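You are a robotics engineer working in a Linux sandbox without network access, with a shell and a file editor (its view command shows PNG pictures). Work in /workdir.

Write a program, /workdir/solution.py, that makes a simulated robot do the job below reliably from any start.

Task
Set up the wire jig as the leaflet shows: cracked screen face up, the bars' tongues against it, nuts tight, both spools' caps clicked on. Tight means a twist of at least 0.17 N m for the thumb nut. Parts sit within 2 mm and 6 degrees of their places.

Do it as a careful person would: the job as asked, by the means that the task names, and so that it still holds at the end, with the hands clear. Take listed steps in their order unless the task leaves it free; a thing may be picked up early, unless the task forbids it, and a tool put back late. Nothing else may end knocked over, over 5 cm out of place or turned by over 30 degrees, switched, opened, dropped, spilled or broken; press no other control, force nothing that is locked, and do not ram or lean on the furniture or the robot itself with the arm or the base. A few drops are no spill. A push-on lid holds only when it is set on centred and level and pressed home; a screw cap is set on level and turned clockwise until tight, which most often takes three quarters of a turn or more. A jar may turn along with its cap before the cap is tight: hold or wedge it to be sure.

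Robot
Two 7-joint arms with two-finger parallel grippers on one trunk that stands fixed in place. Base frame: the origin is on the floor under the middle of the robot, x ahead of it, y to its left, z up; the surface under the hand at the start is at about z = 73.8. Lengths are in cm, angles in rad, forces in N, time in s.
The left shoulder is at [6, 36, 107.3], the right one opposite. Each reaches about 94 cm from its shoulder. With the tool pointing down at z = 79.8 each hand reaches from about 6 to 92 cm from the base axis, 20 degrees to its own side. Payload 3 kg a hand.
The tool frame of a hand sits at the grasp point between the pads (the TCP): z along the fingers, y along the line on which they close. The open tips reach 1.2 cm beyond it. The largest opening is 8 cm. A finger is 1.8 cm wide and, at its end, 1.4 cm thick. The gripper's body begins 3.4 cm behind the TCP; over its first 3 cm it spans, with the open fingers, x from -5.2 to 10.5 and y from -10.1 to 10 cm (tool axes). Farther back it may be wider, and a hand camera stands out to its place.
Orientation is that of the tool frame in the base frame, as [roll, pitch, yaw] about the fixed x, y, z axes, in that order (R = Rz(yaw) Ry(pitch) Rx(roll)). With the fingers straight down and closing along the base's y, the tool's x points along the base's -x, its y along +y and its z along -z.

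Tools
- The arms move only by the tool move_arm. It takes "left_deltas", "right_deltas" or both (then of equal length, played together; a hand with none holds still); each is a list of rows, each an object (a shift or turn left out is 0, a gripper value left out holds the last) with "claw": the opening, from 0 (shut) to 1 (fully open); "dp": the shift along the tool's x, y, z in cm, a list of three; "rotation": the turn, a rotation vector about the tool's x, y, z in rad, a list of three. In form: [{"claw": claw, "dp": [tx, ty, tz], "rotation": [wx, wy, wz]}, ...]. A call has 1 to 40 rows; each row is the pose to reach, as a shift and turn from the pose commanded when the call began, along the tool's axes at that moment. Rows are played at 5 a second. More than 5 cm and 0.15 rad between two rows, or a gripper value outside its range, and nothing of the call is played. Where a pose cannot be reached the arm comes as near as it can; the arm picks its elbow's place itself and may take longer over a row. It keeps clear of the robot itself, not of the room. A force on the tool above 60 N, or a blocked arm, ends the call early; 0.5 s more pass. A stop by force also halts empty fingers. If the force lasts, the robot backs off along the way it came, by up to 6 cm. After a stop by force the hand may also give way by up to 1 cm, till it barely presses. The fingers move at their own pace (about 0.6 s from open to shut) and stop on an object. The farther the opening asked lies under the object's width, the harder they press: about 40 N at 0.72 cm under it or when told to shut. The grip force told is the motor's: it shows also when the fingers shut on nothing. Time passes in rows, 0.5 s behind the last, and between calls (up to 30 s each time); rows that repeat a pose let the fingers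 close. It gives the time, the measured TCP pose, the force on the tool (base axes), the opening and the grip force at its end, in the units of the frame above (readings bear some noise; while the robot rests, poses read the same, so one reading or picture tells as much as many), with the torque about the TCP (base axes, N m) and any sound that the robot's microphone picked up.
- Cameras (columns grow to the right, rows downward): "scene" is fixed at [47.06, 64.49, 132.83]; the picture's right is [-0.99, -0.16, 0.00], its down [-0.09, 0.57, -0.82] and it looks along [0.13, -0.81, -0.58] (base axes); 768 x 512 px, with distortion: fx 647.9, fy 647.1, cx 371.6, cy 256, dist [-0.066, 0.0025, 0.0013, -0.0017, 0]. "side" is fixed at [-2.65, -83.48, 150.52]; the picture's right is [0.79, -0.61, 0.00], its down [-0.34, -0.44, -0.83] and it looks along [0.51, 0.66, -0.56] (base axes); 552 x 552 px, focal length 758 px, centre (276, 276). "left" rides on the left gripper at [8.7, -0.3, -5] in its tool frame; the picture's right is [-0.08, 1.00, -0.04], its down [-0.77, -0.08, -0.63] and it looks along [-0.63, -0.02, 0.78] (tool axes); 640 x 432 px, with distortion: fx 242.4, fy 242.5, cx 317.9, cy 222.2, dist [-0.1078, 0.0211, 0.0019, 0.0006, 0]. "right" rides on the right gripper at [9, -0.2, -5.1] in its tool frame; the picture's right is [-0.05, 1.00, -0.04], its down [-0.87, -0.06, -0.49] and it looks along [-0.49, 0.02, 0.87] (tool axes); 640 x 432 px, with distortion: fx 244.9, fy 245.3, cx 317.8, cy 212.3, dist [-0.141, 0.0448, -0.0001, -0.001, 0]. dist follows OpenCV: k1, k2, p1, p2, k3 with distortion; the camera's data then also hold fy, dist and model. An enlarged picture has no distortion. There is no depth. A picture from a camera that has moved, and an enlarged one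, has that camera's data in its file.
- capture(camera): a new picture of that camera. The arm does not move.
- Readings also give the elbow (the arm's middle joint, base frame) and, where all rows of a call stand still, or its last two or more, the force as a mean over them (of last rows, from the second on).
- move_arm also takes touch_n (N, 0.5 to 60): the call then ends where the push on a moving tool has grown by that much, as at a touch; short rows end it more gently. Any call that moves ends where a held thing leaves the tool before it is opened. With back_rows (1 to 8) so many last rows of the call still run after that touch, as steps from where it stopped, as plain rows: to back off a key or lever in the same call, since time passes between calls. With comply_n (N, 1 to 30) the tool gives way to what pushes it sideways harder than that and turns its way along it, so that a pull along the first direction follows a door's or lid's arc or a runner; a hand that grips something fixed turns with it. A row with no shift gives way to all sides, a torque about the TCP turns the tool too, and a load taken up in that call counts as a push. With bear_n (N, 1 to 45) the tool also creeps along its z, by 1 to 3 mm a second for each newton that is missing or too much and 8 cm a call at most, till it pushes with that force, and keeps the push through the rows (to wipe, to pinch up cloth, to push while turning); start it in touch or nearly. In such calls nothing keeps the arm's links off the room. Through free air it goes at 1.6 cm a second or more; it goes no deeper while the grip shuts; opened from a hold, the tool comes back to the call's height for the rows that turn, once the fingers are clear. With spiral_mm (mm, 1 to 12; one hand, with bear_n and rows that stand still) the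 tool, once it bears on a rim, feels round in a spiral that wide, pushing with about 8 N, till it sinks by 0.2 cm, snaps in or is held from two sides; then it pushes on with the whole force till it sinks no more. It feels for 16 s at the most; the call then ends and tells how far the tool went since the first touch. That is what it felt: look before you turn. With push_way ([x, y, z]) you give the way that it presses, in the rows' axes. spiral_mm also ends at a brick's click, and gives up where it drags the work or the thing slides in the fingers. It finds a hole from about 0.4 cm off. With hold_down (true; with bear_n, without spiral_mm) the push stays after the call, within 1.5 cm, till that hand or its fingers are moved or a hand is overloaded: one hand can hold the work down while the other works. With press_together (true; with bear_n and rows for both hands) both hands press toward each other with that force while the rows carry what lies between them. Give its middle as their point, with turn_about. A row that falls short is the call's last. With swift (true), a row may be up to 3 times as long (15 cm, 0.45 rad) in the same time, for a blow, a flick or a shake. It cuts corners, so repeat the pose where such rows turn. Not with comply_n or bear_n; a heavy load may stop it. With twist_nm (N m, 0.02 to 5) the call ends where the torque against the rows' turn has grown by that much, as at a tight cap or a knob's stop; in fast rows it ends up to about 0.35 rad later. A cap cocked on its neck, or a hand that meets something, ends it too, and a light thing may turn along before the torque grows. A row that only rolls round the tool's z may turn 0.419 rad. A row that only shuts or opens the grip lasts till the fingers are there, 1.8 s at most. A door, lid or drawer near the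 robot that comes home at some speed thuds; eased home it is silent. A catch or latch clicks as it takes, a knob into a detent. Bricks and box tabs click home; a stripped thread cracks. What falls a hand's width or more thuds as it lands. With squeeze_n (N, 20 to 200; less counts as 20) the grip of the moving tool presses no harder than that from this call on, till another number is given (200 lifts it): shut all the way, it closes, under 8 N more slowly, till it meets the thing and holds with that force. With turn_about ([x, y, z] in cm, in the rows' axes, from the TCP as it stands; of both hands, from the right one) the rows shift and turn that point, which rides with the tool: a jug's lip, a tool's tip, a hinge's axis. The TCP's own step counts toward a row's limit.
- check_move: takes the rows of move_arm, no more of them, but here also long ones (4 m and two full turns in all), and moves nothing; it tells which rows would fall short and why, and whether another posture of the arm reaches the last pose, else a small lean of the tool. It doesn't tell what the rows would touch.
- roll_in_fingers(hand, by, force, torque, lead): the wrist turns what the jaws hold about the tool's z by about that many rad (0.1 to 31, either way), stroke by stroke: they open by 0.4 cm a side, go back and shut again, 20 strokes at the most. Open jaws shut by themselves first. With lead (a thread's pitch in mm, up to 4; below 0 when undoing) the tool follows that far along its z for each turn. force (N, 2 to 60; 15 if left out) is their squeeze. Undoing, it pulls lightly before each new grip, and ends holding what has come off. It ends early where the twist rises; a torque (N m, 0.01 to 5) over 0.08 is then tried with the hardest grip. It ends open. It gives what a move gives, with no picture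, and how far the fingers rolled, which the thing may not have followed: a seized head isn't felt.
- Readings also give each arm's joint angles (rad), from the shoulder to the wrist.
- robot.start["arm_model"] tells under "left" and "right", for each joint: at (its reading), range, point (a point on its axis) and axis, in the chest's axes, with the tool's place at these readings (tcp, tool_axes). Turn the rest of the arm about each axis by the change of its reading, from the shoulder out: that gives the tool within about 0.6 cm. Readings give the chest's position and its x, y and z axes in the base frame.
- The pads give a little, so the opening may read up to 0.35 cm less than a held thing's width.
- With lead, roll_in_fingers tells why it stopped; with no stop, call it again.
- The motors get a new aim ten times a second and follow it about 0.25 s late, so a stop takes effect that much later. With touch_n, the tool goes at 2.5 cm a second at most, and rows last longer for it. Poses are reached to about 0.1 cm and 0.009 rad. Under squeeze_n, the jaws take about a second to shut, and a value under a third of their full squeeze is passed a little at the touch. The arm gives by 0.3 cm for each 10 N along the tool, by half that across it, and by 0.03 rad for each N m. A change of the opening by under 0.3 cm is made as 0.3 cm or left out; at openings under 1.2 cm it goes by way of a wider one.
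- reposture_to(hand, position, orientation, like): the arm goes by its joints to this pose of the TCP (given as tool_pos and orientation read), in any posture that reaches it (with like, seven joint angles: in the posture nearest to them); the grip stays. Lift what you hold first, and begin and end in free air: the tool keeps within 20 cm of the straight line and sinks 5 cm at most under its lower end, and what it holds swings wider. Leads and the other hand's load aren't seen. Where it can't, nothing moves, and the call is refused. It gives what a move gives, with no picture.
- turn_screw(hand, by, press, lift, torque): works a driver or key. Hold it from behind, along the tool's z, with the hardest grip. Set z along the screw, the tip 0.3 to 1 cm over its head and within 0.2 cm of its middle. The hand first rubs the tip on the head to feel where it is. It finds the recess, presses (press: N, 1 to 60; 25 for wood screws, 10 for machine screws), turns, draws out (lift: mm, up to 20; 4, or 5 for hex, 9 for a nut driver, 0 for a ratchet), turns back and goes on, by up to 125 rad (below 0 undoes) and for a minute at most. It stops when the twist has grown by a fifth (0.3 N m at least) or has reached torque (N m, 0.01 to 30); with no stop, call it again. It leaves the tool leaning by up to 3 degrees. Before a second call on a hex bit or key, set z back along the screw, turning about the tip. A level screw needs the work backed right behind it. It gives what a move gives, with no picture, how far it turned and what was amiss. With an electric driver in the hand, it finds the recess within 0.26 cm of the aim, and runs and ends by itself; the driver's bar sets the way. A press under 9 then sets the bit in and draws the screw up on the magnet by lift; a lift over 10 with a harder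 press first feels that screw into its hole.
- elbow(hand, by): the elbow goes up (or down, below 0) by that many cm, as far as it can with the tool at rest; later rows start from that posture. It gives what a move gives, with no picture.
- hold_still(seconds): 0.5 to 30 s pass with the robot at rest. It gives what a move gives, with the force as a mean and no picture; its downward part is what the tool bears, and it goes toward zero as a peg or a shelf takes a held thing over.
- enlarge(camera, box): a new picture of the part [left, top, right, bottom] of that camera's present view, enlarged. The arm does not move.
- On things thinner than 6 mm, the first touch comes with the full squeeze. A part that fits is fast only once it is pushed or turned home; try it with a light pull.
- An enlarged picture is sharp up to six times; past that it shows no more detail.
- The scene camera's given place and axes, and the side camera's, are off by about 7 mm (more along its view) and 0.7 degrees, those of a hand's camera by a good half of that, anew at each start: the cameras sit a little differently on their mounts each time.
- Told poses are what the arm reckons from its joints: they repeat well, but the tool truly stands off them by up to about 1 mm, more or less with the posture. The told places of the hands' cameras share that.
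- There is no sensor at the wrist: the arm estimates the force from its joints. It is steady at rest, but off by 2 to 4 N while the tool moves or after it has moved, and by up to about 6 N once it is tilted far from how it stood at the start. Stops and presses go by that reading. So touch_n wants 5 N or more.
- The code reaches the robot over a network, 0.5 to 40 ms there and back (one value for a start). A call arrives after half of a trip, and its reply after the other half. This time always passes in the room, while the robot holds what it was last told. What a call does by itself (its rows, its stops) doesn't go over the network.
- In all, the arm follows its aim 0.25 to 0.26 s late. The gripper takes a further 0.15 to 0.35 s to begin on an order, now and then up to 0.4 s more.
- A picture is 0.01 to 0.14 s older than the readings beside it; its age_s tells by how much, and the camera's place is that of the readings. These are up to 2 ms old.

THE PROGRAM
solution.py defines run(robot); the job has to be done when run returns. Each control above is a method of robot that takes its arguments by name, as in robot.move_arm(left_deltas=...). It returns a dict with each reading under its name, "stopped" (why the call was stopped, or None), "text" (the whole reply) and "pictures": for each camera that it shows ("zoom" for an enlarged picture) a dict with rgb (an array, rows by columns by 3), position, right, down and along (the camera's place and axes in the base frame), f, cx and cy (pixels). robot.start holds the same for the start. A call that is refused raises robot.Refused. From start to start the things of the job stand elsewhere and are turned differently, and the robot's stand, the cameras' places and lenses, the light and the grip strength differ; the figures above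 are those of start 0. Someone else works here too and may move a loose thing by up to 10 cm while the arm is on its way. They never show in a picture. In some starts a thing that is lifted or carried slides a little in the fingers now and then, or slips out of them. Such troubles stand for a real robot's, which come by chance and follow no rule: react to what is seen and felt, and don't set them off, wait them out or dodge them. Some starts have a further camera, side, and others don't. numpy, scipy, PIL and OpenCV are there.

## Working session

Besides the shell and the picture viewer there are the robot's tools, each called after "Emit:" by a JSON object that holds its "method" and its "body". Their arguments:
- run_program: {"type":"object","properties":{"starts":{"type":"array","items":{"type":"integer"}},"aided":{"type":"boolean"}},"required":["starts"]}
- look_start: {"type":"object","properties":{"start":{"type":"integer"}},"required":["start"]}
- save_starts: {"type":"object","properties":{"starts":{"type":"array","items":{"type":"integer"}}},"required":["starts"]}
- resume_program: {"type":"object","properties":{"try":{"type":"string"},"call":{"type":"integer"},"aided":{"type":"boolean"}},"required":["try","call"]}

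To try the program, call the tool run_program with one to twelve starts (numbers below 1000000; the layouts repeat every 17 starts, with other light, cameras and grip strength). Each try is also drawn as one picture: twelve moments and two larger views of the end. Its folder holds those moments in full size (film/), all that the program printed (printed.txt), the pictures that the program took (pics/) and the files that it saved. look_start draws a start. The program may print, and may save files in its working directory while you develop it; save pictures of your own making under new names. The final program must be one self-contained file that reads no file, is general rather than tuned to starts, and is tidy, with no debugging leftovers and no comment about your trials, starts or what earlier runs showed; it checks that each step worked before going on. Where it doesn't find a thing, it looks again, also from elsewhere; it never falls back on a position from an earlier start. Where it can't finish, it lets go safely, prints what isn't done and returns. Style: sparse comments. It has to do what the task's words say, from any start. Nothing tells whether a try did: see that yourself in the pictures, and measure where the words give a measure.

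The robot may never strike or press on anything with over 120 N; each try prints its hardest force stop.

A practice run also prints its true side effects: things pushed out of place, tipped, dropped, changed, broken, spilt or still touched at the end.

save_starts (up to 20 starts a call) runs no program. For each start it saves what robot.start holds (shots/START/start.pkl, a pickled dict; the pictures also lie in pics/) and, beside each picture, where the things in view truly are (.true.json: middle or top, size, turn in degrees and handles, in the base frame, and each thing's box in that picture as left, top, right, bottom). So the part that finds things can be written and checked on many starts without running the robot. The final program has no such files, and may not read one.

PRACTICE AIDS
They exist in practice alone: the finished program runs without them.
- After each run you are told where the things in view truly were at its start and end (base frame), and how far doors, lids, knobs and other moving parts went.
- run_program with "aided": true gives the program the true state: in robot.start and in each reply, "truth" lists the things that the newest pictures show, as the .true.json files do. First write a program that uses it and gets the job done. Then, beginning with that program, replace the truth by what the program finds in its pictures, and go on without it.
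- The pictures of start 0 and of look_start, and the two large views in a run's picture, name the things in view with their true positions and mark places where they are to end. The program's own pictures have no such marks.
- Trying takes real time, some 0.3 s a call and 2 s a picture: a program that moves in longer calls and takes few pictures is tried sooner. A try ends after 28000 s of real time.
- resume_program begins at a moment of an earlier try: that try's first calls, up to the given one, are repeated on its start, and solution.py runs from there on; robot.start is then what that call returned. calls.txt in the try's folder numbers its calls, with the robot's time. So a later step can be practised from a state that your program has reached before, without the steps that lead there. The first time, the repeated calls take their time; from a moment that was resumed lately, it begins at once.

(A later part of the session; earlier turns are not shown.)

```bash
cd /workdir && cat src/c_vision.py src/d_arm.py
```

```text
# ---------------------------------------------------------------- vision

GAMMA = 2.2
TONES = {"red": (1, -0.6, -0.4), "blue": (-0.8, -0.2, 1), "brass": (0.8, 0.2, -1),
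         "dark": (-0.33, -0.34, -0.33), "any": (0, 0, 0)}


def hued(rgb, hues, chroma):
    hsv = cv2.cvtColor(rgb / 255, cv2.COLOR_RGB2HSV)
    return ((hsv[..., 0] - hues[0]) % 360 <= hues[1] - hues[0]) & (hsv[..., 1] > chroma)


def camera_pose(picture):
    axes = np.c_[picture["right"], picture["down"], picture["along"]]
    return pose(picture["position"], rot(rotvec(axes)))


class Shot:
    """An enlarged, undistorted picture from a hand camera."""

    def __init__(self, picture, arm):
        self.rgb = np.asarray(picture["rgb"], np.float32)
        self.f = picture["f"]
        self.centre = np.array([picture["cx"], picture["cy"]]) - 0.5
        self.size = np.array(self.rgb.shape[1::-1])
        self.told = shifted(camera_pose(picture), arm.offset)
        self.camera = self.told @ arm.camera_error
        self.tool = self.told @ inv(arm.mount)
        self.fingers, self.white = finger_solids(arm.gap), arm.white

    def project(self, points):
        return points[..., :2] / np.maximum(points[..., 2:], 0.5) * self.f + self.centre

    def pixels(self, points):
        return self.project(apply(inv(self.camera), points))

    def inside(self, pixels, border=4):
        return ((pixels > border) & (pixels < self.size - 1 - border)).all(-1)

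    def colours(self, pixels):
        pixels = pixels.astype(np.float32)
        return cv2.remap(self.rgb, pixels[..., 0], pixels[..., 1], cv2.INTER_LINEAR,
                         borderMode=cv2.BORDER_REPLICATE)


class Edges:
    """Points on a model's visible edges, each paired with the picture's edge near it."""

    def __init__(self, solids, T, shot, reach, blockers=()):
        self.shot = shot
        view = inv(shot.camera) @ T
        self.points, self.normals, tones, owner = self.sample(solids, view, T, blockers)
        self.share = np.minimum(1, 100 / np.bincount(owner)[owner])
        self.reach = max(2.0, reach * shot.f / max(norm(view[:3, 3]), 8))
        self.found, self.weight = shot.project(apply(view, self.points)), np.zeros(len(tones))
        if len(tones):
            self.search(tones)

    def sample(self, solids, view, T, blockers):
        shot, eye, rows = self.shot, inv(view)[:3, 3], [np.zeros((0, 9))]
        spacing = np.clip(0.1 * shot.f / norm(eye), 2, 6)
        for index, solid in enumerate(solids):
            edges, corners = solid.edges(eye), apply(view, solid.corners)
            if not solid.tone or not len(edges) or corners[:, 2].min() < 1:
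                continue
            uv = shot.project(corners)
            run = uv[edges[:, 1]] - uv[edges[:, 0]]
            lengths = norm(run, axis=1)
            ends = np.cumsum(lengths)
            along = np.arange(spacing / 2, ends[-1], spacing)
            e = np.searchsorted(ends, along)
            t = ((ends[e] - along) / lengths[e])[:, None]
            points = solid.corners[edges[e, 0]] * t + solid.corners[edges[e, 1]] * (1 - t)
            pixels = shot.project(apply(view, points))
            normals = unit(run[e][:, ::-1] * [1, -1])
            normals *= np.sign(((pixels - uv.mean(0)) * normals).sum(1))[:, None]
            rows.append(np.c_[points, normals, edges[e, 2:] * np.array(TONES[solid.tone]),
                              np.full(len(e), index)][shot.inside(pixels)])
        rows = np.vstack(rows)
        for index, solid in enumerate(solids):
            if solid.solid:
                rows = rows[(rows[:, 8] == index) | ~solid.hides(rows[:, :3], eye, 0.02)]
        for place, others in [(shot.tool, shot.fingers), *blockers]:
            local = inv(place) @ T
            for solid in others:
                if solid.solid:
                    rows = rows[~solid.hides(apply(local, rows[:, :3]), apply(local, eye), solid.halo)]
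        return rows[:, :3], rows[:, 3:5], rows[:, 5:8], rows[:, 8].astype(int)

    def search(self, tones):
        step = max(0.5, self.reach / 30)
        offsets = np.arange(-self.reach - 3, self.reach + 3.01, step)
        line = self.found[:, None] + offsets[:, None] * self.normals[:, None]
        tangent = (self.normals[:, ::-1] * [1, -1])[:, None]
        profile = np.mean([self.shot.colours(line + k * tangent) for k in range(-2, 3)], 0)
        slope = gaussian_filter1d(profile, 1.6, axis=1, order=1)
        contrast = 8 * slope / (gaussian_filter1d(profile, 4, axis=1) + 15)
        strength = np.where(tones.any(1)[:, None], -(contrast * tones[:, None]).sum(2),
                            0.58 * norm(contrast, axis=2) - 0.03)
        nearness = np.exp(-0.5 * (offsets / self.reach) ** 2) * (np.abs(offsets) <= self.reach)
        rows, best = np.arange(len(tones)), (strength * nearness).argmax(1)
        self.weight = np.clip((strength[rows, best] - 0.04) / 0.12, 0, 1)
        steep = norm(gaussian_filter1d(profile ** GAMMA, 1.6, axis=1, order=1), axis=2)
        best = np.where(np.abs(np.arange(len(offsets)) - best[:, None]) <= 3, steep, 0).argmax(1)
        best = best.clip(1, len(offsets) - 2)
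        a, b, c = (steep[rows, best + k] for k in (-1, 0, 1))
        shift = offsets[best] + step * np.clip(0.5 * (a - c) / np.minimum(a - 2 * b + c, -1e-6), -1, 1)
        self.found = self.found + shift[:, None] * self.normals

    def misses(self, view):
        return ((self.shot.project(apply(view, self.points)) - self.found) * self.normals).sum(1)


def solve(edges, views, x, spread):
    """One robust least-squares step for x, which has the given prior spread about zero."""
    def misses(x):
        return np.concatenate([e.misses(view) for e, view in zip(edges, views(x))])

    noise = np.concatenate([np.full(len(e.weight), max(0.7, e.reach / 4)) for e in edges])
    trust = np.concatenate([e.weight * e.share * min(1, 15 / (1 + e.weight @ e.share)) for e in edges]) / noise ** 2
    r = misses(x)
    J = np.array([misses(x + 1e-5 * axis) - r for axis in np.eye(len(x))]).T / 1e-5
    stiffness, step = 1 / np.square(spread), np.zeros(len(x))
    for slack in (4, 3, 2, 1.5, 1.5, 1.5):
        w = trust / (1 + ((r + J @ step) / (slack * noise)) ** 2) ** 2
        step = -np.linalg.solve(J.T @ (J * w[:, None]) + np.diag(stiffness), J.T @ (w * r) + stiffness * x)
    return x + step


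def fit(solids, guess, shot, spread, reaches, blockers=(), axes=np.eye(3)):
    """The pose that lays the model on the picture, and the share of its edges that agree.

    spread is the uncertainty of the guess in shift and turn, along the given axes.
    """
    def moved(x):
        return nudged(guess, np.r_[axes @ x[:3], axes @ x[3:]])

    def narrow_down(reaches):
        x = np.zeros(6)
        for reach in reaches:
            edges = Edges(solids, moved(x), shot, reach, blockers)
            if edges.weight.sum() < 8:
                return guess, 0.0
            x = solve([edges], lambda x: [to_camera @ moved(x)], x, spread)
        agree = np.abs(edges.misses(to_camera @ moved(x))) < max(0.8, edges.reach / 3)
        return moved(x), float(np.average(edges.weight * agree, weights=edges.share))

    to_camera = inv(shot.camera)
    return max(narrow_down(reaches), narrow_down(reaches[-3:]), key=lambda result: result[1])


class TopView:
    """A shot redrawn from straight above, on a level plane round the origin of a frame."""

    def __init__(self, shot, frame, half, cell):
        self.frame, self.half, self.cell = frame, np.asarray(half, float), cell
        x, y = np.meshgrid(*(np.arange(-h, h, cell) for h in self.half))
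        self.points = apply(frame, np.dstack([x, y, 0 * x]))
        pixels = shot.pixels(self.points)
        self.seen = shot.inside(pixels, 0)
        self.rgb = cv2.GaussianBlur(shot.colours(pixels), (0, 0), 0.9) / shot.white

    def outlines(self, shapes, angles, threshold):
        """Poses at which the picture's edges follow these flat shapes, the best first."""
        levels = np.log(self.rgb + 15)
        slope = cv2.Sobel(levels, -1, 1, 0) + 1j * cv2.Sobel(levels, -1, 0, 1)
        field = self.seen * (slope ** 2).sum(2) / ((np.abs(slope) ** 2).sum(2) + 0.05)
        half = int(max(norm(shape, axis=1).max() for shape in shapes) / self.cell) + 4
        runs = np.vstack([np.roll(shape, -1, 0) - shape for shape in shapes]) @ [1, 1j]
        marks = [(start + run * t, run) for start, run in zip(np.vstack(shapes) @ [1, 1j], runs)
                 for t in np.arange(0, 1, 0.5 * self.cell / abs(run))]
        scores = []
        for angle in angles:
            spots, ways = np.array(marks).T * np.exp(1j * angle)
            spots = np.round(spots / self.cell) + half * (1 + 1j)
            kernel = np.zeros((2 * half + 1,) * 2, complex)
            np.add.at(kernel, (spots.imag.astype(int), spots.real.astype(int)), -(ways / abs(ways)) ** 2)
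            scores.append(sum(cv2.filter2D(part(field).astype(np.float32), -1, part(kernel) / len(marks))
                              for part in (np.real, np.imag)))
        best = np.max(scores, 0)
        rows, columns = np.nonzero((best == cv2.dilate(best, np.ones((11, 11)))) & (best > threshold))
        order = np.argsort(-best[rows, columns])
        return [self.place(c, r, angles[np.argmax([s[r, c] for s in scores])])
                for r, c in zip(rows[order], columns[order])]

    def place(self, column, row, angle=0.0):
        return self.frame @ flat(np.r_[np.array([column, row]) * self.cell - self.half, 0], angle)


def find_plate(shot, solids, height):
    """The plate's pose from its red pad, or None; height is a rough guess of its level."""
    top = TopView(shot, flat([*shot.tool[:2, 3], height + PAD_TOP]), (45, 45), 0.2)
    best, best_score = None, 0.45
    for chroma in (0.5, 0.35, 0.62):
        red = top.seen & hued(top.rgb, RED, chroma)
        mask = cv2.morphologyEx(red.astype(np.uint8), cv2.MORPH_OPEN, np.ones((5, 5)))
        for contour in cv2.findContours(mask, cv2.RETR_EXTERNAL, cv2.CHAIN_APPROX_NONE)[0]:
            middle, sides, angle = cv2.minAreaRect(contour)
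            if not (9 < max(sides) * top.cell < 14 and 3 < min(sides) * top.cell < 6.5):
                continue
            yaw = wrap(angle * DEG + np.pi / 2 * (sides[0] < sides[1]), -np.pi / 2, np.pi)
            guess = shifted(top.place(*middle, yaw), -PAD_TOP * UP)
            spread = (2, 2, 3, 0.01, 0.01, 0.1)
            guess, _ = fit([s for s in solids if s.tone == "red"], guess, shot, spread, (0.8, 0.3))
            T, score = fit(solids, guess, shot, spread, (0.4, 0.2, 0.1, 0.1))
            if score > best_score:
                best, best_score = T, score
        if best is not None:
            break
    return best




def calibrate(shots, places, height):
    """The camera's error, the plate's pose and the kit's scale, from shots of the plate."""
    guess = flat([*places[0][:2, 3], height], yaw_of(places[0]))

    def unpack(x):
        return nudged(np.eye(4), x[:6]), nudged(guess, np.r_[x[6:9], 0, 0, x[9]]), 1 + x[10]

    def views(x):
        error, plate, scale = unpack(x)
        return [inv(shot.told @ error) @ plate @ np.diag([scale, scale, scale, 1]) for shot in shots]

    edges, x = [Edges(SOLIDS["plate"], place, shot, 0.1) for shot, place in zip(shots, places)], np.zeros(11)
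    for reach in (60, 20, 6, 3, 3):
        for e in edges:
            e.reach = reach
        x = solve(edges, views, x, [0.3] * 3 + [0.01] * 3 + [3, 3, 0.01, 0.1, 0.1])
    return unpack(x)


def white_of(shots, places):
    """The camera's colour cast, from the grey face of the plate."""
    spots = lattice([-4, -2, 2, 4, 6], [-5, 5, 7], [0])
    grey = np.median(np.hstack([s.colours(s.pixels(apply(T, spots))[None]) for s, T in zip(shots, places)])[0], 0)
    return grey / grey.mean()
# ---------------------------------------------------------------- the arms

TIP, FINGER_HALF, FINGER_THICK, FULL_GAP = 1.24, 0.9, 1.4, 8.0
WRIST_BACK, WRIST_ASIDE, ARM_LENGTH = 20.7, 8.8, 71.9
ROLL_RANGE = 2.86


class Trouble(Exception):
    """A step did not go as it should."""


def finger_solids(gap):
    solids = []
    for side in (-1, 1):
        solids += [Prism(box(0, side * (gap + FINGER_THICK) / 2, FINGER_HALF, FINGER_THICK / 2), -0.7, TIP),
                   Prism(box(0, side * (gap / 2 + 1.6), 1.05, 1.0), -3.4, -0.7)]
    return solids


def lattice(xs, ys, zs):
    return np.array(np.meshgrid(xs, ys, zs)).reshape(3, -1).T


FINGER_POINTS = np.vstack([lattice(np.linspace(-0.6, 0.6, 4), np.linspace(0, FINGER_THICK, 5), [TIP]),
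                           lattice(np.linspace(-0.9, 0.9, 5), np.linspace(0, FINGER_THICK, 5), [0.9, 0.2, -0.5]),
                           lattice(np.linspace(-1, 1, 5), [1.0, 1.5, 1.9], [-1.4]),
                           lattice(np.linspace(-1, 1, 5), [1.5, 2.0, 2.5], [-2.3])])
BODY_POINTS = np.vstack([lattice(np.linspace(-2, 2, 7), np.linspace(-10.2, 10.2, 35), [-3.4]),
                         lattice([-3.2, 3.2], np.linspace(-10.4, 10.4, 9), [-7, -10]),
                         lattice(np.linspace(-5.3, -2.6, 5), np.linspace(-1.8, 1.8, 7), [-4.0]),
                         lattice(np.linspace(7.5, 11.5, 7), np.linspace(-2, 2, 7), [-4.3]),
                         lattice([-6, 6], [-6, 6], [-13, -20, -27])])


def hand_points(gap):
    finger = FINGER_POINTS + [0, gap / 2, 0]
    return np.vstack([finger, finger * [1, -1, 1], BODY_POINTS])


class Arm:
    def __init__(self, robot, readings, hand):
        self.robot, self.readings, self.hand = robot, readings, hand
        self.side = 1 if hand == "left" else -1
        self.shoulder = np.array([6.0, 36.0 * self.side, 0.0]) + readings["chest position"]
        self.offset = np.zeros(3)
        self.lens = robot.start.get("pictures", {}).get(hand) or robot.capture(camera=hand)["pictures"][hand]
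        self.mount = inv(self.tool) @ camera_pose(self.lens)
        self.camera_error, self.white = np.eye(4), np.ones(3, np.float32)
        self.aim, self.moved, self.sounds = self.tool, False, ""

    @property
    def tool(self):
        axes = Rotation.from_euler("xyz", self.readings[self.hand + "_orientation"]).as_matrix()
        return pose(self.offset + self.readings[self.hand + "_tool_pos"], axes)

    @property
    def gap(self):
        return self.readings[self.hand + "_finger_gap"]

    @property
    def force(self):
        return np.array(self.readings[self.hand + "_ft_force"])

    @property
    def twist(self):
        return self.readings[self.hand + "_torque"][2]

    @property
    def wrist(self):
        """The last joint's angle from the middle of its range, counter-clockwise from above."""
        return self.side * (self.readings[self.hand + "_joint angles"][6] + np.pi / 4)

    def bearing(self, position):
        x, y = position[:2] - self.shoulder[:2]
        return np.arctan2(y, x)

    def easy_yaw(self, position):
        """The tool's yaw with the last joint in the middle of its range."""
        return self.bearing(position) - self.side * np.pi / 4

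    def roll(self, T):
        return wrap(yaw_and_lean(T)[0] - self.easy_yaw(T[:3, 3]))

    def slack(self, T):
        """How much farther the arm could stretch at this pose."""
        v = T[:3, 3] - WRIST_BACK * T[:3, 2] - self.shoulder
        along = v @ T[:3, 2]
        return ARM_LENGTH - np.hypot(along, np.sqrt(v @ v - along ** 2) - WRIST_ASIDE)

    def within_reach(self, T, slack=1.5):
        while self.slack(T) < slack:
            T = shifted(T, 0.5 * unit((self.shoulder - T[:3, 3]) * [1, 1, 0]))
        return T

    def call(self, control, **arguments):
        try:
            reply = getattr(self.robot, control)(**arguments)
        except self.robot.Refused as refusal:
            raise Trouble(f"{control} was refused: {refusal}") from refusal
        self.readings.update(reply)
        self.moved = control != "hold_still"
        self.sounds += str(reply.get("heard", ""))
        return reply

    def play(self, poses, gap=None, **options):
        """Runs through the poses, one a row; gap is one opening or one for each row."""
        gaps = gap if isinstance(gap, list) else [gap] * len(poses)
        for first in range(0, len(poses), 40):
            rows = []
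            for T, opening in zip(poses[first:first + 40], gaps[first:]):
                change = inv(self.aim) @ T
                rows.append({"dp": change[:3, 3].tolist(), "rotation": rotvec(change).tolist()})
                if opening is not None:
                    rows[-1]["claw"] = float(np.clip(opening / FULL_GAP, 0, 1))
            reply = self.call("move_arm", **{self.hand + "_deltas": rows}, **options)
            self.aim = T
            if reply["stopped"] or "out of reach" in reply["text"]:
                self.aim = self.tool
                return False
        return True

    def path(self, goals, step=4.0, turn=0.14):
        """Rows through the goals that keep the last joint inside its range."""
        position = self.aim[:3, 3]
        yaw, lean = yaw_and_lean(self.aim)
        yaw = wrap(yaw, self.easy_yaw(position) + self.wrist)
        state, poses = np.r_[position, lean, yaw], []
        for goal in goals:
            yaw, lean = yaw_and_lean(goal)
            change = np.r_[goal[:3, 3], lean, wrap(yaw, self.easy_yaw(goal[:3, 3]))] - state
            count = int(max(norm(change[:3]) / step, (norm(change[3:6]) + abs(change[6])) / turn)) + 1
            for _ in range(count):
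                state = state + change / count
                poses.append(pose(state[:3], tool_axes(state[6], state[3:6])))
        return poses

    def move(self, *goals, gap=None, step=4.0):
        """A move through free air."""
        if not self.play(self.path(goals, step), gap):
            raise Trouble(f"the {self.hand} arm did not get through ({self.readings['stopped'] or 'out of reach'})")
        miss = self.miss(self.aim)
        self.aim = nudged(self.aim, miss * (0.4 if norm(miss[:3]) < 0.2 else 1))

    def rise(self, height):
        self.move(self.within_reach(shifted(self.aim, max(0, height - self.aim[2, 3]) * UP), 0.3))

    def feel(self, goal, force=8.0, step=0.2):
        """Goes down to the goal or to a touch; returns how far above the goal the tool stopped."""
        if not self.play(self.path([goal], step), touch_n=force) and norm(self.miss(goal)[:2]) < 0.2:
            self.aim = shifted(goal, self.miss(goal)[2] * UP)
        return self.miss(goal)[2]

    def spiral(self):
        """Feels round under a light push until the held part sinks onto its post."""
        self.play([self.aim] * 2, bear_n=8, spiral_mm=3, push_way=(-self.aim[2, :3]).tolist())
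        self.aim = self.tool

    def spin(self, angle, pace=0.4, **options):
        """Rolls the tool, clockwise as seen from the wrist; returns False if that was stopped."""
        turns = np.linspace(0, angle, int(abs(angle) / pace) + 2)[1:]
        return self.play([self.aim @ flat((0, 0, 0), turn) for turn in turns], **options)

    def set_gap(self, gap, **options):
        self.play([self.aim] * 2, gap, **options)

    def miss(self, goal):
        return np.r_[self.tool[:3, 3] - goal[:3, 3], rotvec(self.tool @ inv(goal))]

    def look(self, points):
        """An enlarged picture that takes in these points, as far as the camera sees them."""
        if self.moved:
            self.call("hold_still", seconds=0.5)
        lens = self.lens
        size = np.array(np.shape(lens["rgb"])[1::-1])
        local = apply(inv(self.tool @ self.mount @ self.camera_error), points)
        xy = (local[:, :2] / np.maximum(local[:, 2:], 1)).clip(-1.5, 1.5)
        r2 = (xy ** 2).sum(1, keepdims=True).clip(0, 2)
        k1, k2 = lens.get("dist", (0, 0))[:2]
        pixels = (xy * (1 + k1 * r2 + k2 * r2 ** 2) * lens["f"] + [lens["cx"], lens["cy"]]).clip(0, size)
        half = np.maximum(np.ptp(pixels, axis=0), size / 6) / 2
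        middle = ((pixels.min(0) + pixels.max(0)) / 2).clip(half, size - half)
        window = [int(round(v)) for v in (*(middle - half), *(middle + half))]
        return Shot(self.robot.enlarge(camera=self.hand, box=window)["pictures"]["zoom"], self)
```

```bash
cd /workdir && cat src/e_scene.py src/f_plan.py
```

```text
# ---------------------------------------------------------------- what is known of the bench

LOOK_ALIKES = {SCREEN: [(0, 0), (0, 180)], NUT: [(0, 0), (0, 15)],
               BAR: [(x, turn) for x in (-1.2, 0, 1.2) for turn in (0, 180)]}


class Bench:
    """The plate, the seats and the loose parts, as last seen."""

    def __init__(self, plate, scale):
        self.plate, self.loose = plate, []
        self.rescale(scale)

    def rescale(self, scale):
        self.scale = scale
        self.mat = shifted(self.plate, -PLATE_THICK * scale * UP)
        self.solids = {name: [s.scaled(scale) for s in solids] for name, solids in SOLIDS.items()}
        self.seats = seats_in_order(scale)

    def place_of(self, seat):
        return self.plate @ seat.pose

    def fitted(self, but=None):
        return [(self.place_of(s), self.solids[s.kind.name]) for s in self.seats if s.filled and s is not but]

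    def things(self, but=None):
        loose = [(p.pose, self.solids[p.kind.name]) for p in self.loose if p is not but]
        return [(self.mat, self.solids["mat"]), (self.plate, self.solids["plate"]), *self.fitted(but), *loose]

    def landmarks(self):
        """The solids by which the plate is located; a spool sits closely enough to count."""
        spools = [s.pose[:3, 3] for s in self.seats if s.kind is SPOOL and s.done]
        return self.solids["plate"] + [solid.scaled(1, at) for at in spools for solid in self.solids["spool"]]

    def locate_plate(self, shot, blockers=()):
        solids, best, best_score = self.landmarks(), None, 0.45
        blockers = [b for b in self.fitted() if b[1] is not self.solids["spool"]] + list(blockers)
        for shift in lattice([0, -0.3, 0.3], [0, -0.3, 0.3], [0]):
            plate, score = fit(solids, shifted(self.plate, shift), shot, (0.3, 0.3, 0.04, 0.002, 0.002, 0.02),
                               (0.3, 0.15, 0.08, 0.06, 0.05), blockers)
            if score > best_score:
                best, best_score = plate, score
            if best_score > 0.7:
                break
        if best is None:
            raise Trouble("the plate is no longer where it lay")
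        self.plate = levelled(best)

    def corners(self, kind, place, margin):
        points = np.vstack([s.corners for s in self.solids[kind.name]])
        return apply(place, lattice(*np.c_[points.min(0) - margin, points.max(0) + margin]))

    def levels(self, position, margin):
        """The heights of what a part near this position may be lying on."""
        def over(frame, middle, half, margin):
            return (np.abs(apply(inv(frame), position)[:2] / self.scale - middle) < np.add(half, margin)).all()

        on_plate, on_mat = (self.plate, (0, 0), PLATE_HALF), (self.mat, MAT_MIDDLE, MAT_HALF)
        options = [(0, over(*on_mat, margin) and not over(*on_plate, -margin)),
                   (-MAT_THICK, not over(*on_mat, -margin)),
                   (RISER_HEIGHT, over(self.mat, (0, RISER_Y), RISER_HALF, margin)),
                   (PLATE_THICK, over(*on_plate, margin)),
                   (PLATE_THICK + PAD_TOP + SCREEN.height * self.seats[0].filled,
                    over(self.plate, (0, 0), PAD_HALF, margin + 0.6))]
        return [self.mat[2, 3] + self.scale * level for level, possible in options if possible]

    def has_colour(self, shot, kind, place):
        solid = self.solids[kind.name][0]
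        middle = solid.corners.mean(0)
        if kind is SCREEN:
            bezel, display = (self.sampled(shot, place, self.scale * lattice([-x, x], [-1.5, 1.5], [kind.height]))
                              for x in (5.2, 3.8))
            return bezel.mean() > max(70, display.mean() - 5)
        rgb = self.sampled(shot, place, middle + 0.6 * (solid.corners - middle))
        if kind is SPOOL:
            return hued(rgb, (0, 360), 0.3).mean() < 0.3 and np.median(rgb) < 170
        return hued(rgb, kind.hues, 0.25).mean() > 0.5

    @staticmethod
    def sampled(shot, place, points):
        return shot.colours(shot.pixels(apply(place, points))[None]) / shot.white

    def measure(self, shot, kind, guess, blockers=()):
        """A loose part near the guess, fitted to the shot."""
        tilt = 0.12 if len(self.levels(guess[:3, 3], 0.6 * kind.radius)) > 1 else 0.02
        turn = 0.2 if kind.symmetry > 15 else 1e-3
        spread = (0.5, 0.5, 0.04 + tilt, tilt, tilt, turn)
        blockers = [(self.plate, self.solids["plate"]), *blockers]
        place, score = fit(self.solids[kind.name], guess, shot, spread, (0.4, 0.4, 0.2, 0.1, 0.06), blockers)
        score -= 0.1 * (place[2, 3] < max(self.levels(place[:3, 3], 0.3)) - 0.4)
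        return Part(kind, place, score * self.has_colour(shot, kind, place))

    def measure_seated(self, shot, seat):
        """The part that best fits the shot at this seat, fastened or not."""
        kind, parts = seat.kind, []
        play = 0.3 if kind is SCREEN else 0.05
        spread = (play, play, 0.2, 0.03, 0.03, 0.1 if kind.symmetry > 15 else 1e-3)
        blockers = [(self.plate, self.solids["plate"]), *self.fitted(seat)]
        for height in {0, kind.proud / 2, kind.proud}:
            for turn in (0, 10, 20) if kind is NUT else (0,):
                guess = self.place_of(seat) @ flat((0, 0, height), turn * DEG)
                place, score = fit(self.solids[kind.name], guess, shot, spread, (0.4, 0.2, 0.1, 0.08, 0.06), blockers)
                parts.append(Part(kind, place, score * self.has_colour(shot, kind, place)))
        return max(parts, key=lambda part: part.score)

    def guesses(self, shot, kind, area, half):
        """The poses that a part may have where the shot shows something like its top face."""
        height = kind.height * self.scale
        shapes = [s.corners[len(s.corners) // 2:, :2] for s in self.solids[kind.name]
                  if s.tone and s.corners[-1, 2] > height - 0.25]
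        angles = {SCREEN: np.arange(0, 180, 3), BAR: np.arange(0, 360, 10)}.get(kind, np.zeros(1)) * DEG
        top = TopView(shot, shifted(area, (height + RISER_HEIGHT * (kind is SCREEN)) * UP),
                      np.add(half, kind.radius), 0.2 if kind is SCREEN else 0.1)
        eye = shot.camera[:3, 3]
        spots = [s for s in top.outlines(shapes, angles, 0.25)
                 if self.has_colour(shot, kind, shifted(s, -height * UP))]
        for spot in spots[:3 if kind is SCREEN else 8]:
            ray = (spot[:3, 3] - eye) / (spot[2, 3] - eye[2])
            for level in self.levels(spot[:3, 3], 1.0):
                place = flat(eye + ray * (level + height - eye[2]) - height * UP, yaw_of(spot))
                yield from (place @ flat((x, 0, 0), turn * DEG) for x, turn in LOOK_ALIKES.get(kind, [(0, 0)]))

    def scan(self, shot, area, half):
        """Renews the loose parts in an area of the mat's plane from a shot of it."""
        def in_view(part, grace):
            within = (np.abs(apply(inv(area), part.pose[:3, 3])[:2]) < np.add(half, grace)).all()
            return within and shot.inside(shot.pixels(self.corners(part.kind, part.pose, 0)), -15 * grace).all()

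        found = []
        for kind in KINDS:
            if all(s.filled for s in self.seats if s.kind is kind):
                continue
            found += [self.measure(shot, kind, guess) for guess in self.guesses(shot, kind, area, half)]
        found = [p for p in found if p.score > 0.5 and in_view(p, 1.0)]
        found += [p for p in self.loose if not in_view(p, 0.0) or any(self.same(p, other) for other in found)]
        seated = [Part(s.kind, self.place_of(s)) for s in self.seats if s.filled]
        self.loose = []
        for part in sorted(found, key=lambda p: -p.score):
            if not any(self.same(part, other) for other in seated + self.loose):
                self.loose.append(part)

    def same(self, part, other):
        solids = [s for s in self.solids[part.kind.name] if s.solid]
        middles = apply(inv(other.pose) @ part.pose, [s.corners.mean(0) for s in solids])
        middles[:, 2] = solids[-1].corners[:, 2].mean()
        return part.kind is other.kind and min(s.distance(middles) for s in solids) < 0.2




# ---------------------------------------------------------------- choosing grips and ways

PITCHES = (0, 8, -8, 16, -16, 24, -24, 32, 40)
FINGER_ROOM = 0.9
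STUFF_HEIGHT = 4.8

# pose: the tool in the part's frame.
Grip = namedtuple("Grip", "pose width pitch cost")
Plan = namedtuple("Plan", "cost arm part grip target")
NO_PLAN = Plan(np.inf, None, None, None, None)


def cheapest(plans):
    return min(plans, key=lambda plan: plan.cost, default=NO_PLAN)


def grips(kind, scale):
    sides = [(yaw, 0.0, kind.width, 0.0) for yaw in range(0, 360, kind.flats)]
    if kind is BAR:
        sides += [(yaw, x, kind.width, 2 * abs(x)) for yaw in (0, 180) for x in (0.9, -1.0)]
        sides += [(yaw, (BAR_TIP - BAR_TAIL) / 2, BAR_TIP + BAR_TAIL, 2.0) for yaw in (90, 270)]
    for yaw, x, width, cost in sides:
        for pitch in PITCHES[:5 if kind is SCREEN else None]:
            axes = tool_axes(yaw * DEG) @ rot([0, pitch * DEG, 0])
            position = [x * scale, 0, 0] - 0.8 * axes[:, 2]
            tips = kind.grip * scale if width == kind.width else 0.1
            position[2] = tips - (FINGER_POINTS @ axes[2]).min()
            yield Grip(pose(position, axes), width * scale, pitch, cost + abs(pitch) / 8)


class Planner:
    def __init__(self, bench, arms):
        self.bench, self.arms = bench, arms
        self.failed = []

    def room(self, points):
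        """The distance to the leaflet behind the mat and to what may stand beside it."""
        x, y, z = apply(inv(self.bench.mat), points).T
        return min((15.5 + 0.6 * z - y).min(), np.maximum(38 - np.abs(x), z - 25).min())

    def clearance(self, points, but):
        distances = [1.0]
        for place, solids in self.bench.things(but):
            local = apply(inv(place), points)
            local = local[local[:, 2] < 3.6]
            distances += [s.distance(local) for s in solids if s.solid and len(local)]
        return min(distances)

    def cost(self, arm, tool, width, but):
        slack, roll = arm.slack(tool), abs(arm.roll(tool))
        if slack < 0.5 or roll > ROLL_RANGE - 0.15:
            return np.inf
        points = apply(tool, hand_points(width + FINGER_ROOM))
        clearance = min(self.clearance(points[:-len(BODY_POINTS)], but),
                        self.clearance(points[-len(BODY_POINTS):], but) - 0.4)
        if clearance < -0.25:
            return np.inf
        failures = sum(a is arm and norm(T - tool) < 0.8 for a, T in self.failed)
        return (2 * max(0, 2.5 - slack) + 0.1 * roll ** 2 + 2 * max(0, 1 - self.room(points))
                + 3 * max(0, 0.5 - clearance) + 60 * max(0, 0.08 - clearance) + 4 * failures)

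    def carry(self, part, targets, upright=False):
        """The best way to take the part to one of the target poses in one go."""
        plans, known = [], {}
        for arm in self.arms:
            for grip in grips(part.kind, self.bench.scale):
                if upright and grip.pitch:
                    continue
                taking = grip.cost + self.cost(arm, part.pose @ grip.pose, grip.width, part)
                for target in targets if taking < np.inf else ():
                    tool = target @ grip.pose
                    key = (arm.hand, *tool.round(2).flat)
                    if key not in known:
                        known[key] = self.cost(arm, tool, grip.width, part)
                    plans.append(Plan(taking + known[key], arm, part, grip, target))
        return cheapest(plans)

    def to_seat(self, part, seat):
        place = self.bench.place_of(seat)
        targets = [place @ flat((0, 0, 0), turn * DEG) for turn in range(0, 360, part.kind.symmetry)]
        return self.carry(part, targets, upright=part.kind is NUT)

    def to_touch(self, seat):
        """The arm and the pose at which its shut fingertips would rest on the seated part."""
        kind, plans = seat.kind, []
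        top = self.bench.place_of(seat)[:3, 3] + self.bench.scale * max(kind.height + kind.proud, seat.lead_in) * UP
        for yaw in range(0, 360, 15):
            for pitch in PITCHES[:1 if kind is NUT else None]:
                axes = tool_axes(yaw * DEG) @ rot([0, pitch * DEG, 0])
                tips = FINGER_POINTS * [1, 0, 1] @ axes.T
                tool = pose(top - tips[tips[:, 2] < tips[:, 2].min() + 0.02].mean(0), axes)
                for arm in self.arms:
                    cost = self.cost(arm, shifted(tool, 0.5 * UP), 0, seat) + norm(arm.miss(tool)) / 20
                    plans.append(Plan(cost + abs(pitch) / 8, arm, None, None, tool))
        if cheapest(plans).cost == np.inf:
            raise Trouble(f"the seat of the {seat.label} is out of reach")
        return cheapest(plans)

    def to_put_away(self, arm, held):
        spot = self.free_spot(held)
        return min((flat(spot, yaw * DEG) for yaw in range(0, 360, 15)),
                   key=lambda target: self.cost(arm, shifted(target @ inv(held.pose), 0.1 * UP), arm.gap, held))

    def free_spot(self, part):
        """A clear place on the mat, handy for both arms."""
        bench = self.bench
        if part.kind is SCREEN:
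            return apply(bench.mat, bench.scale * np.array([0, RISER_Y, RISER_HEIGHT]))
        spots = apply(bench.mat, bench.scale * lattice(np.arange(-24, 25, 1.5), np.arange(-18, -7, 1.5), [0]))
        spots = sorted(spots, key=lambda p: -min(arm.slack(pose(p, DOWN)) for arm in self.arms))
        for margin in (2.5, 1.5, 0.5):
            rings = np.vstack([disc(0, 0, r) for r in np.linspace(0.3, part.kind.radius + margin, 6)])
            for spot in spots:
                if self.clearance(spot + np.c_[rings, np.full(len(rings), 0.45)], part) > 0.2:
                    return spot
        raise Trouble("there is no free spot on the mat")

    def by_way_of_mat(self, part, seat):
        """The best way to lay the part down so that it can be taken to its seat."""
        spot, plans = self.free_spot(part), []
        for yaw in range(0, part.kind.symmetry, 30):
            targets = [flat(spot, (yaw + turn) * DEG) for turn in range(0, 360, part.kind.symmetry)]
            plan = self.carry(part, targets)
            lying, part.pose = part.pose, targets[0]
            plans.append(plan._replace(cost=plan.cost + self.to_seat(part, seat).cost))
            part.pose = lying
        return cheapest(plans)

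    def way(self, arm, goal, hanging):
        """The lowest clear way to the goal: up, across and down."""
        floor = self.bench.mat[2, 3] + STUFF_HEIGHT
        hand = np.vstack([hand_points(arm.gap), [0, 0, TIP + hanging]])
        needed = min(0.5, *(self.room(apply(T, hand)) for T in (arm.aim, goal)))
        for level in floor + np.arange(2.5, 25, 1.5):
            corners = [shifted(T, max(0, level - T[2, 3]) * UP) for T in (arm.aim, goal)]
            rows = arm.path(corners)[len(arm.path(corners[:1])):]
            points = np.vstack([apply(T, hand) for T in rows])
            if points[:, 2].min() > floor + 0.7 and self.room(points) >= needed:
                break
        return [arm.within_reach(T, 0.3) for T in corners] + [goal]
```

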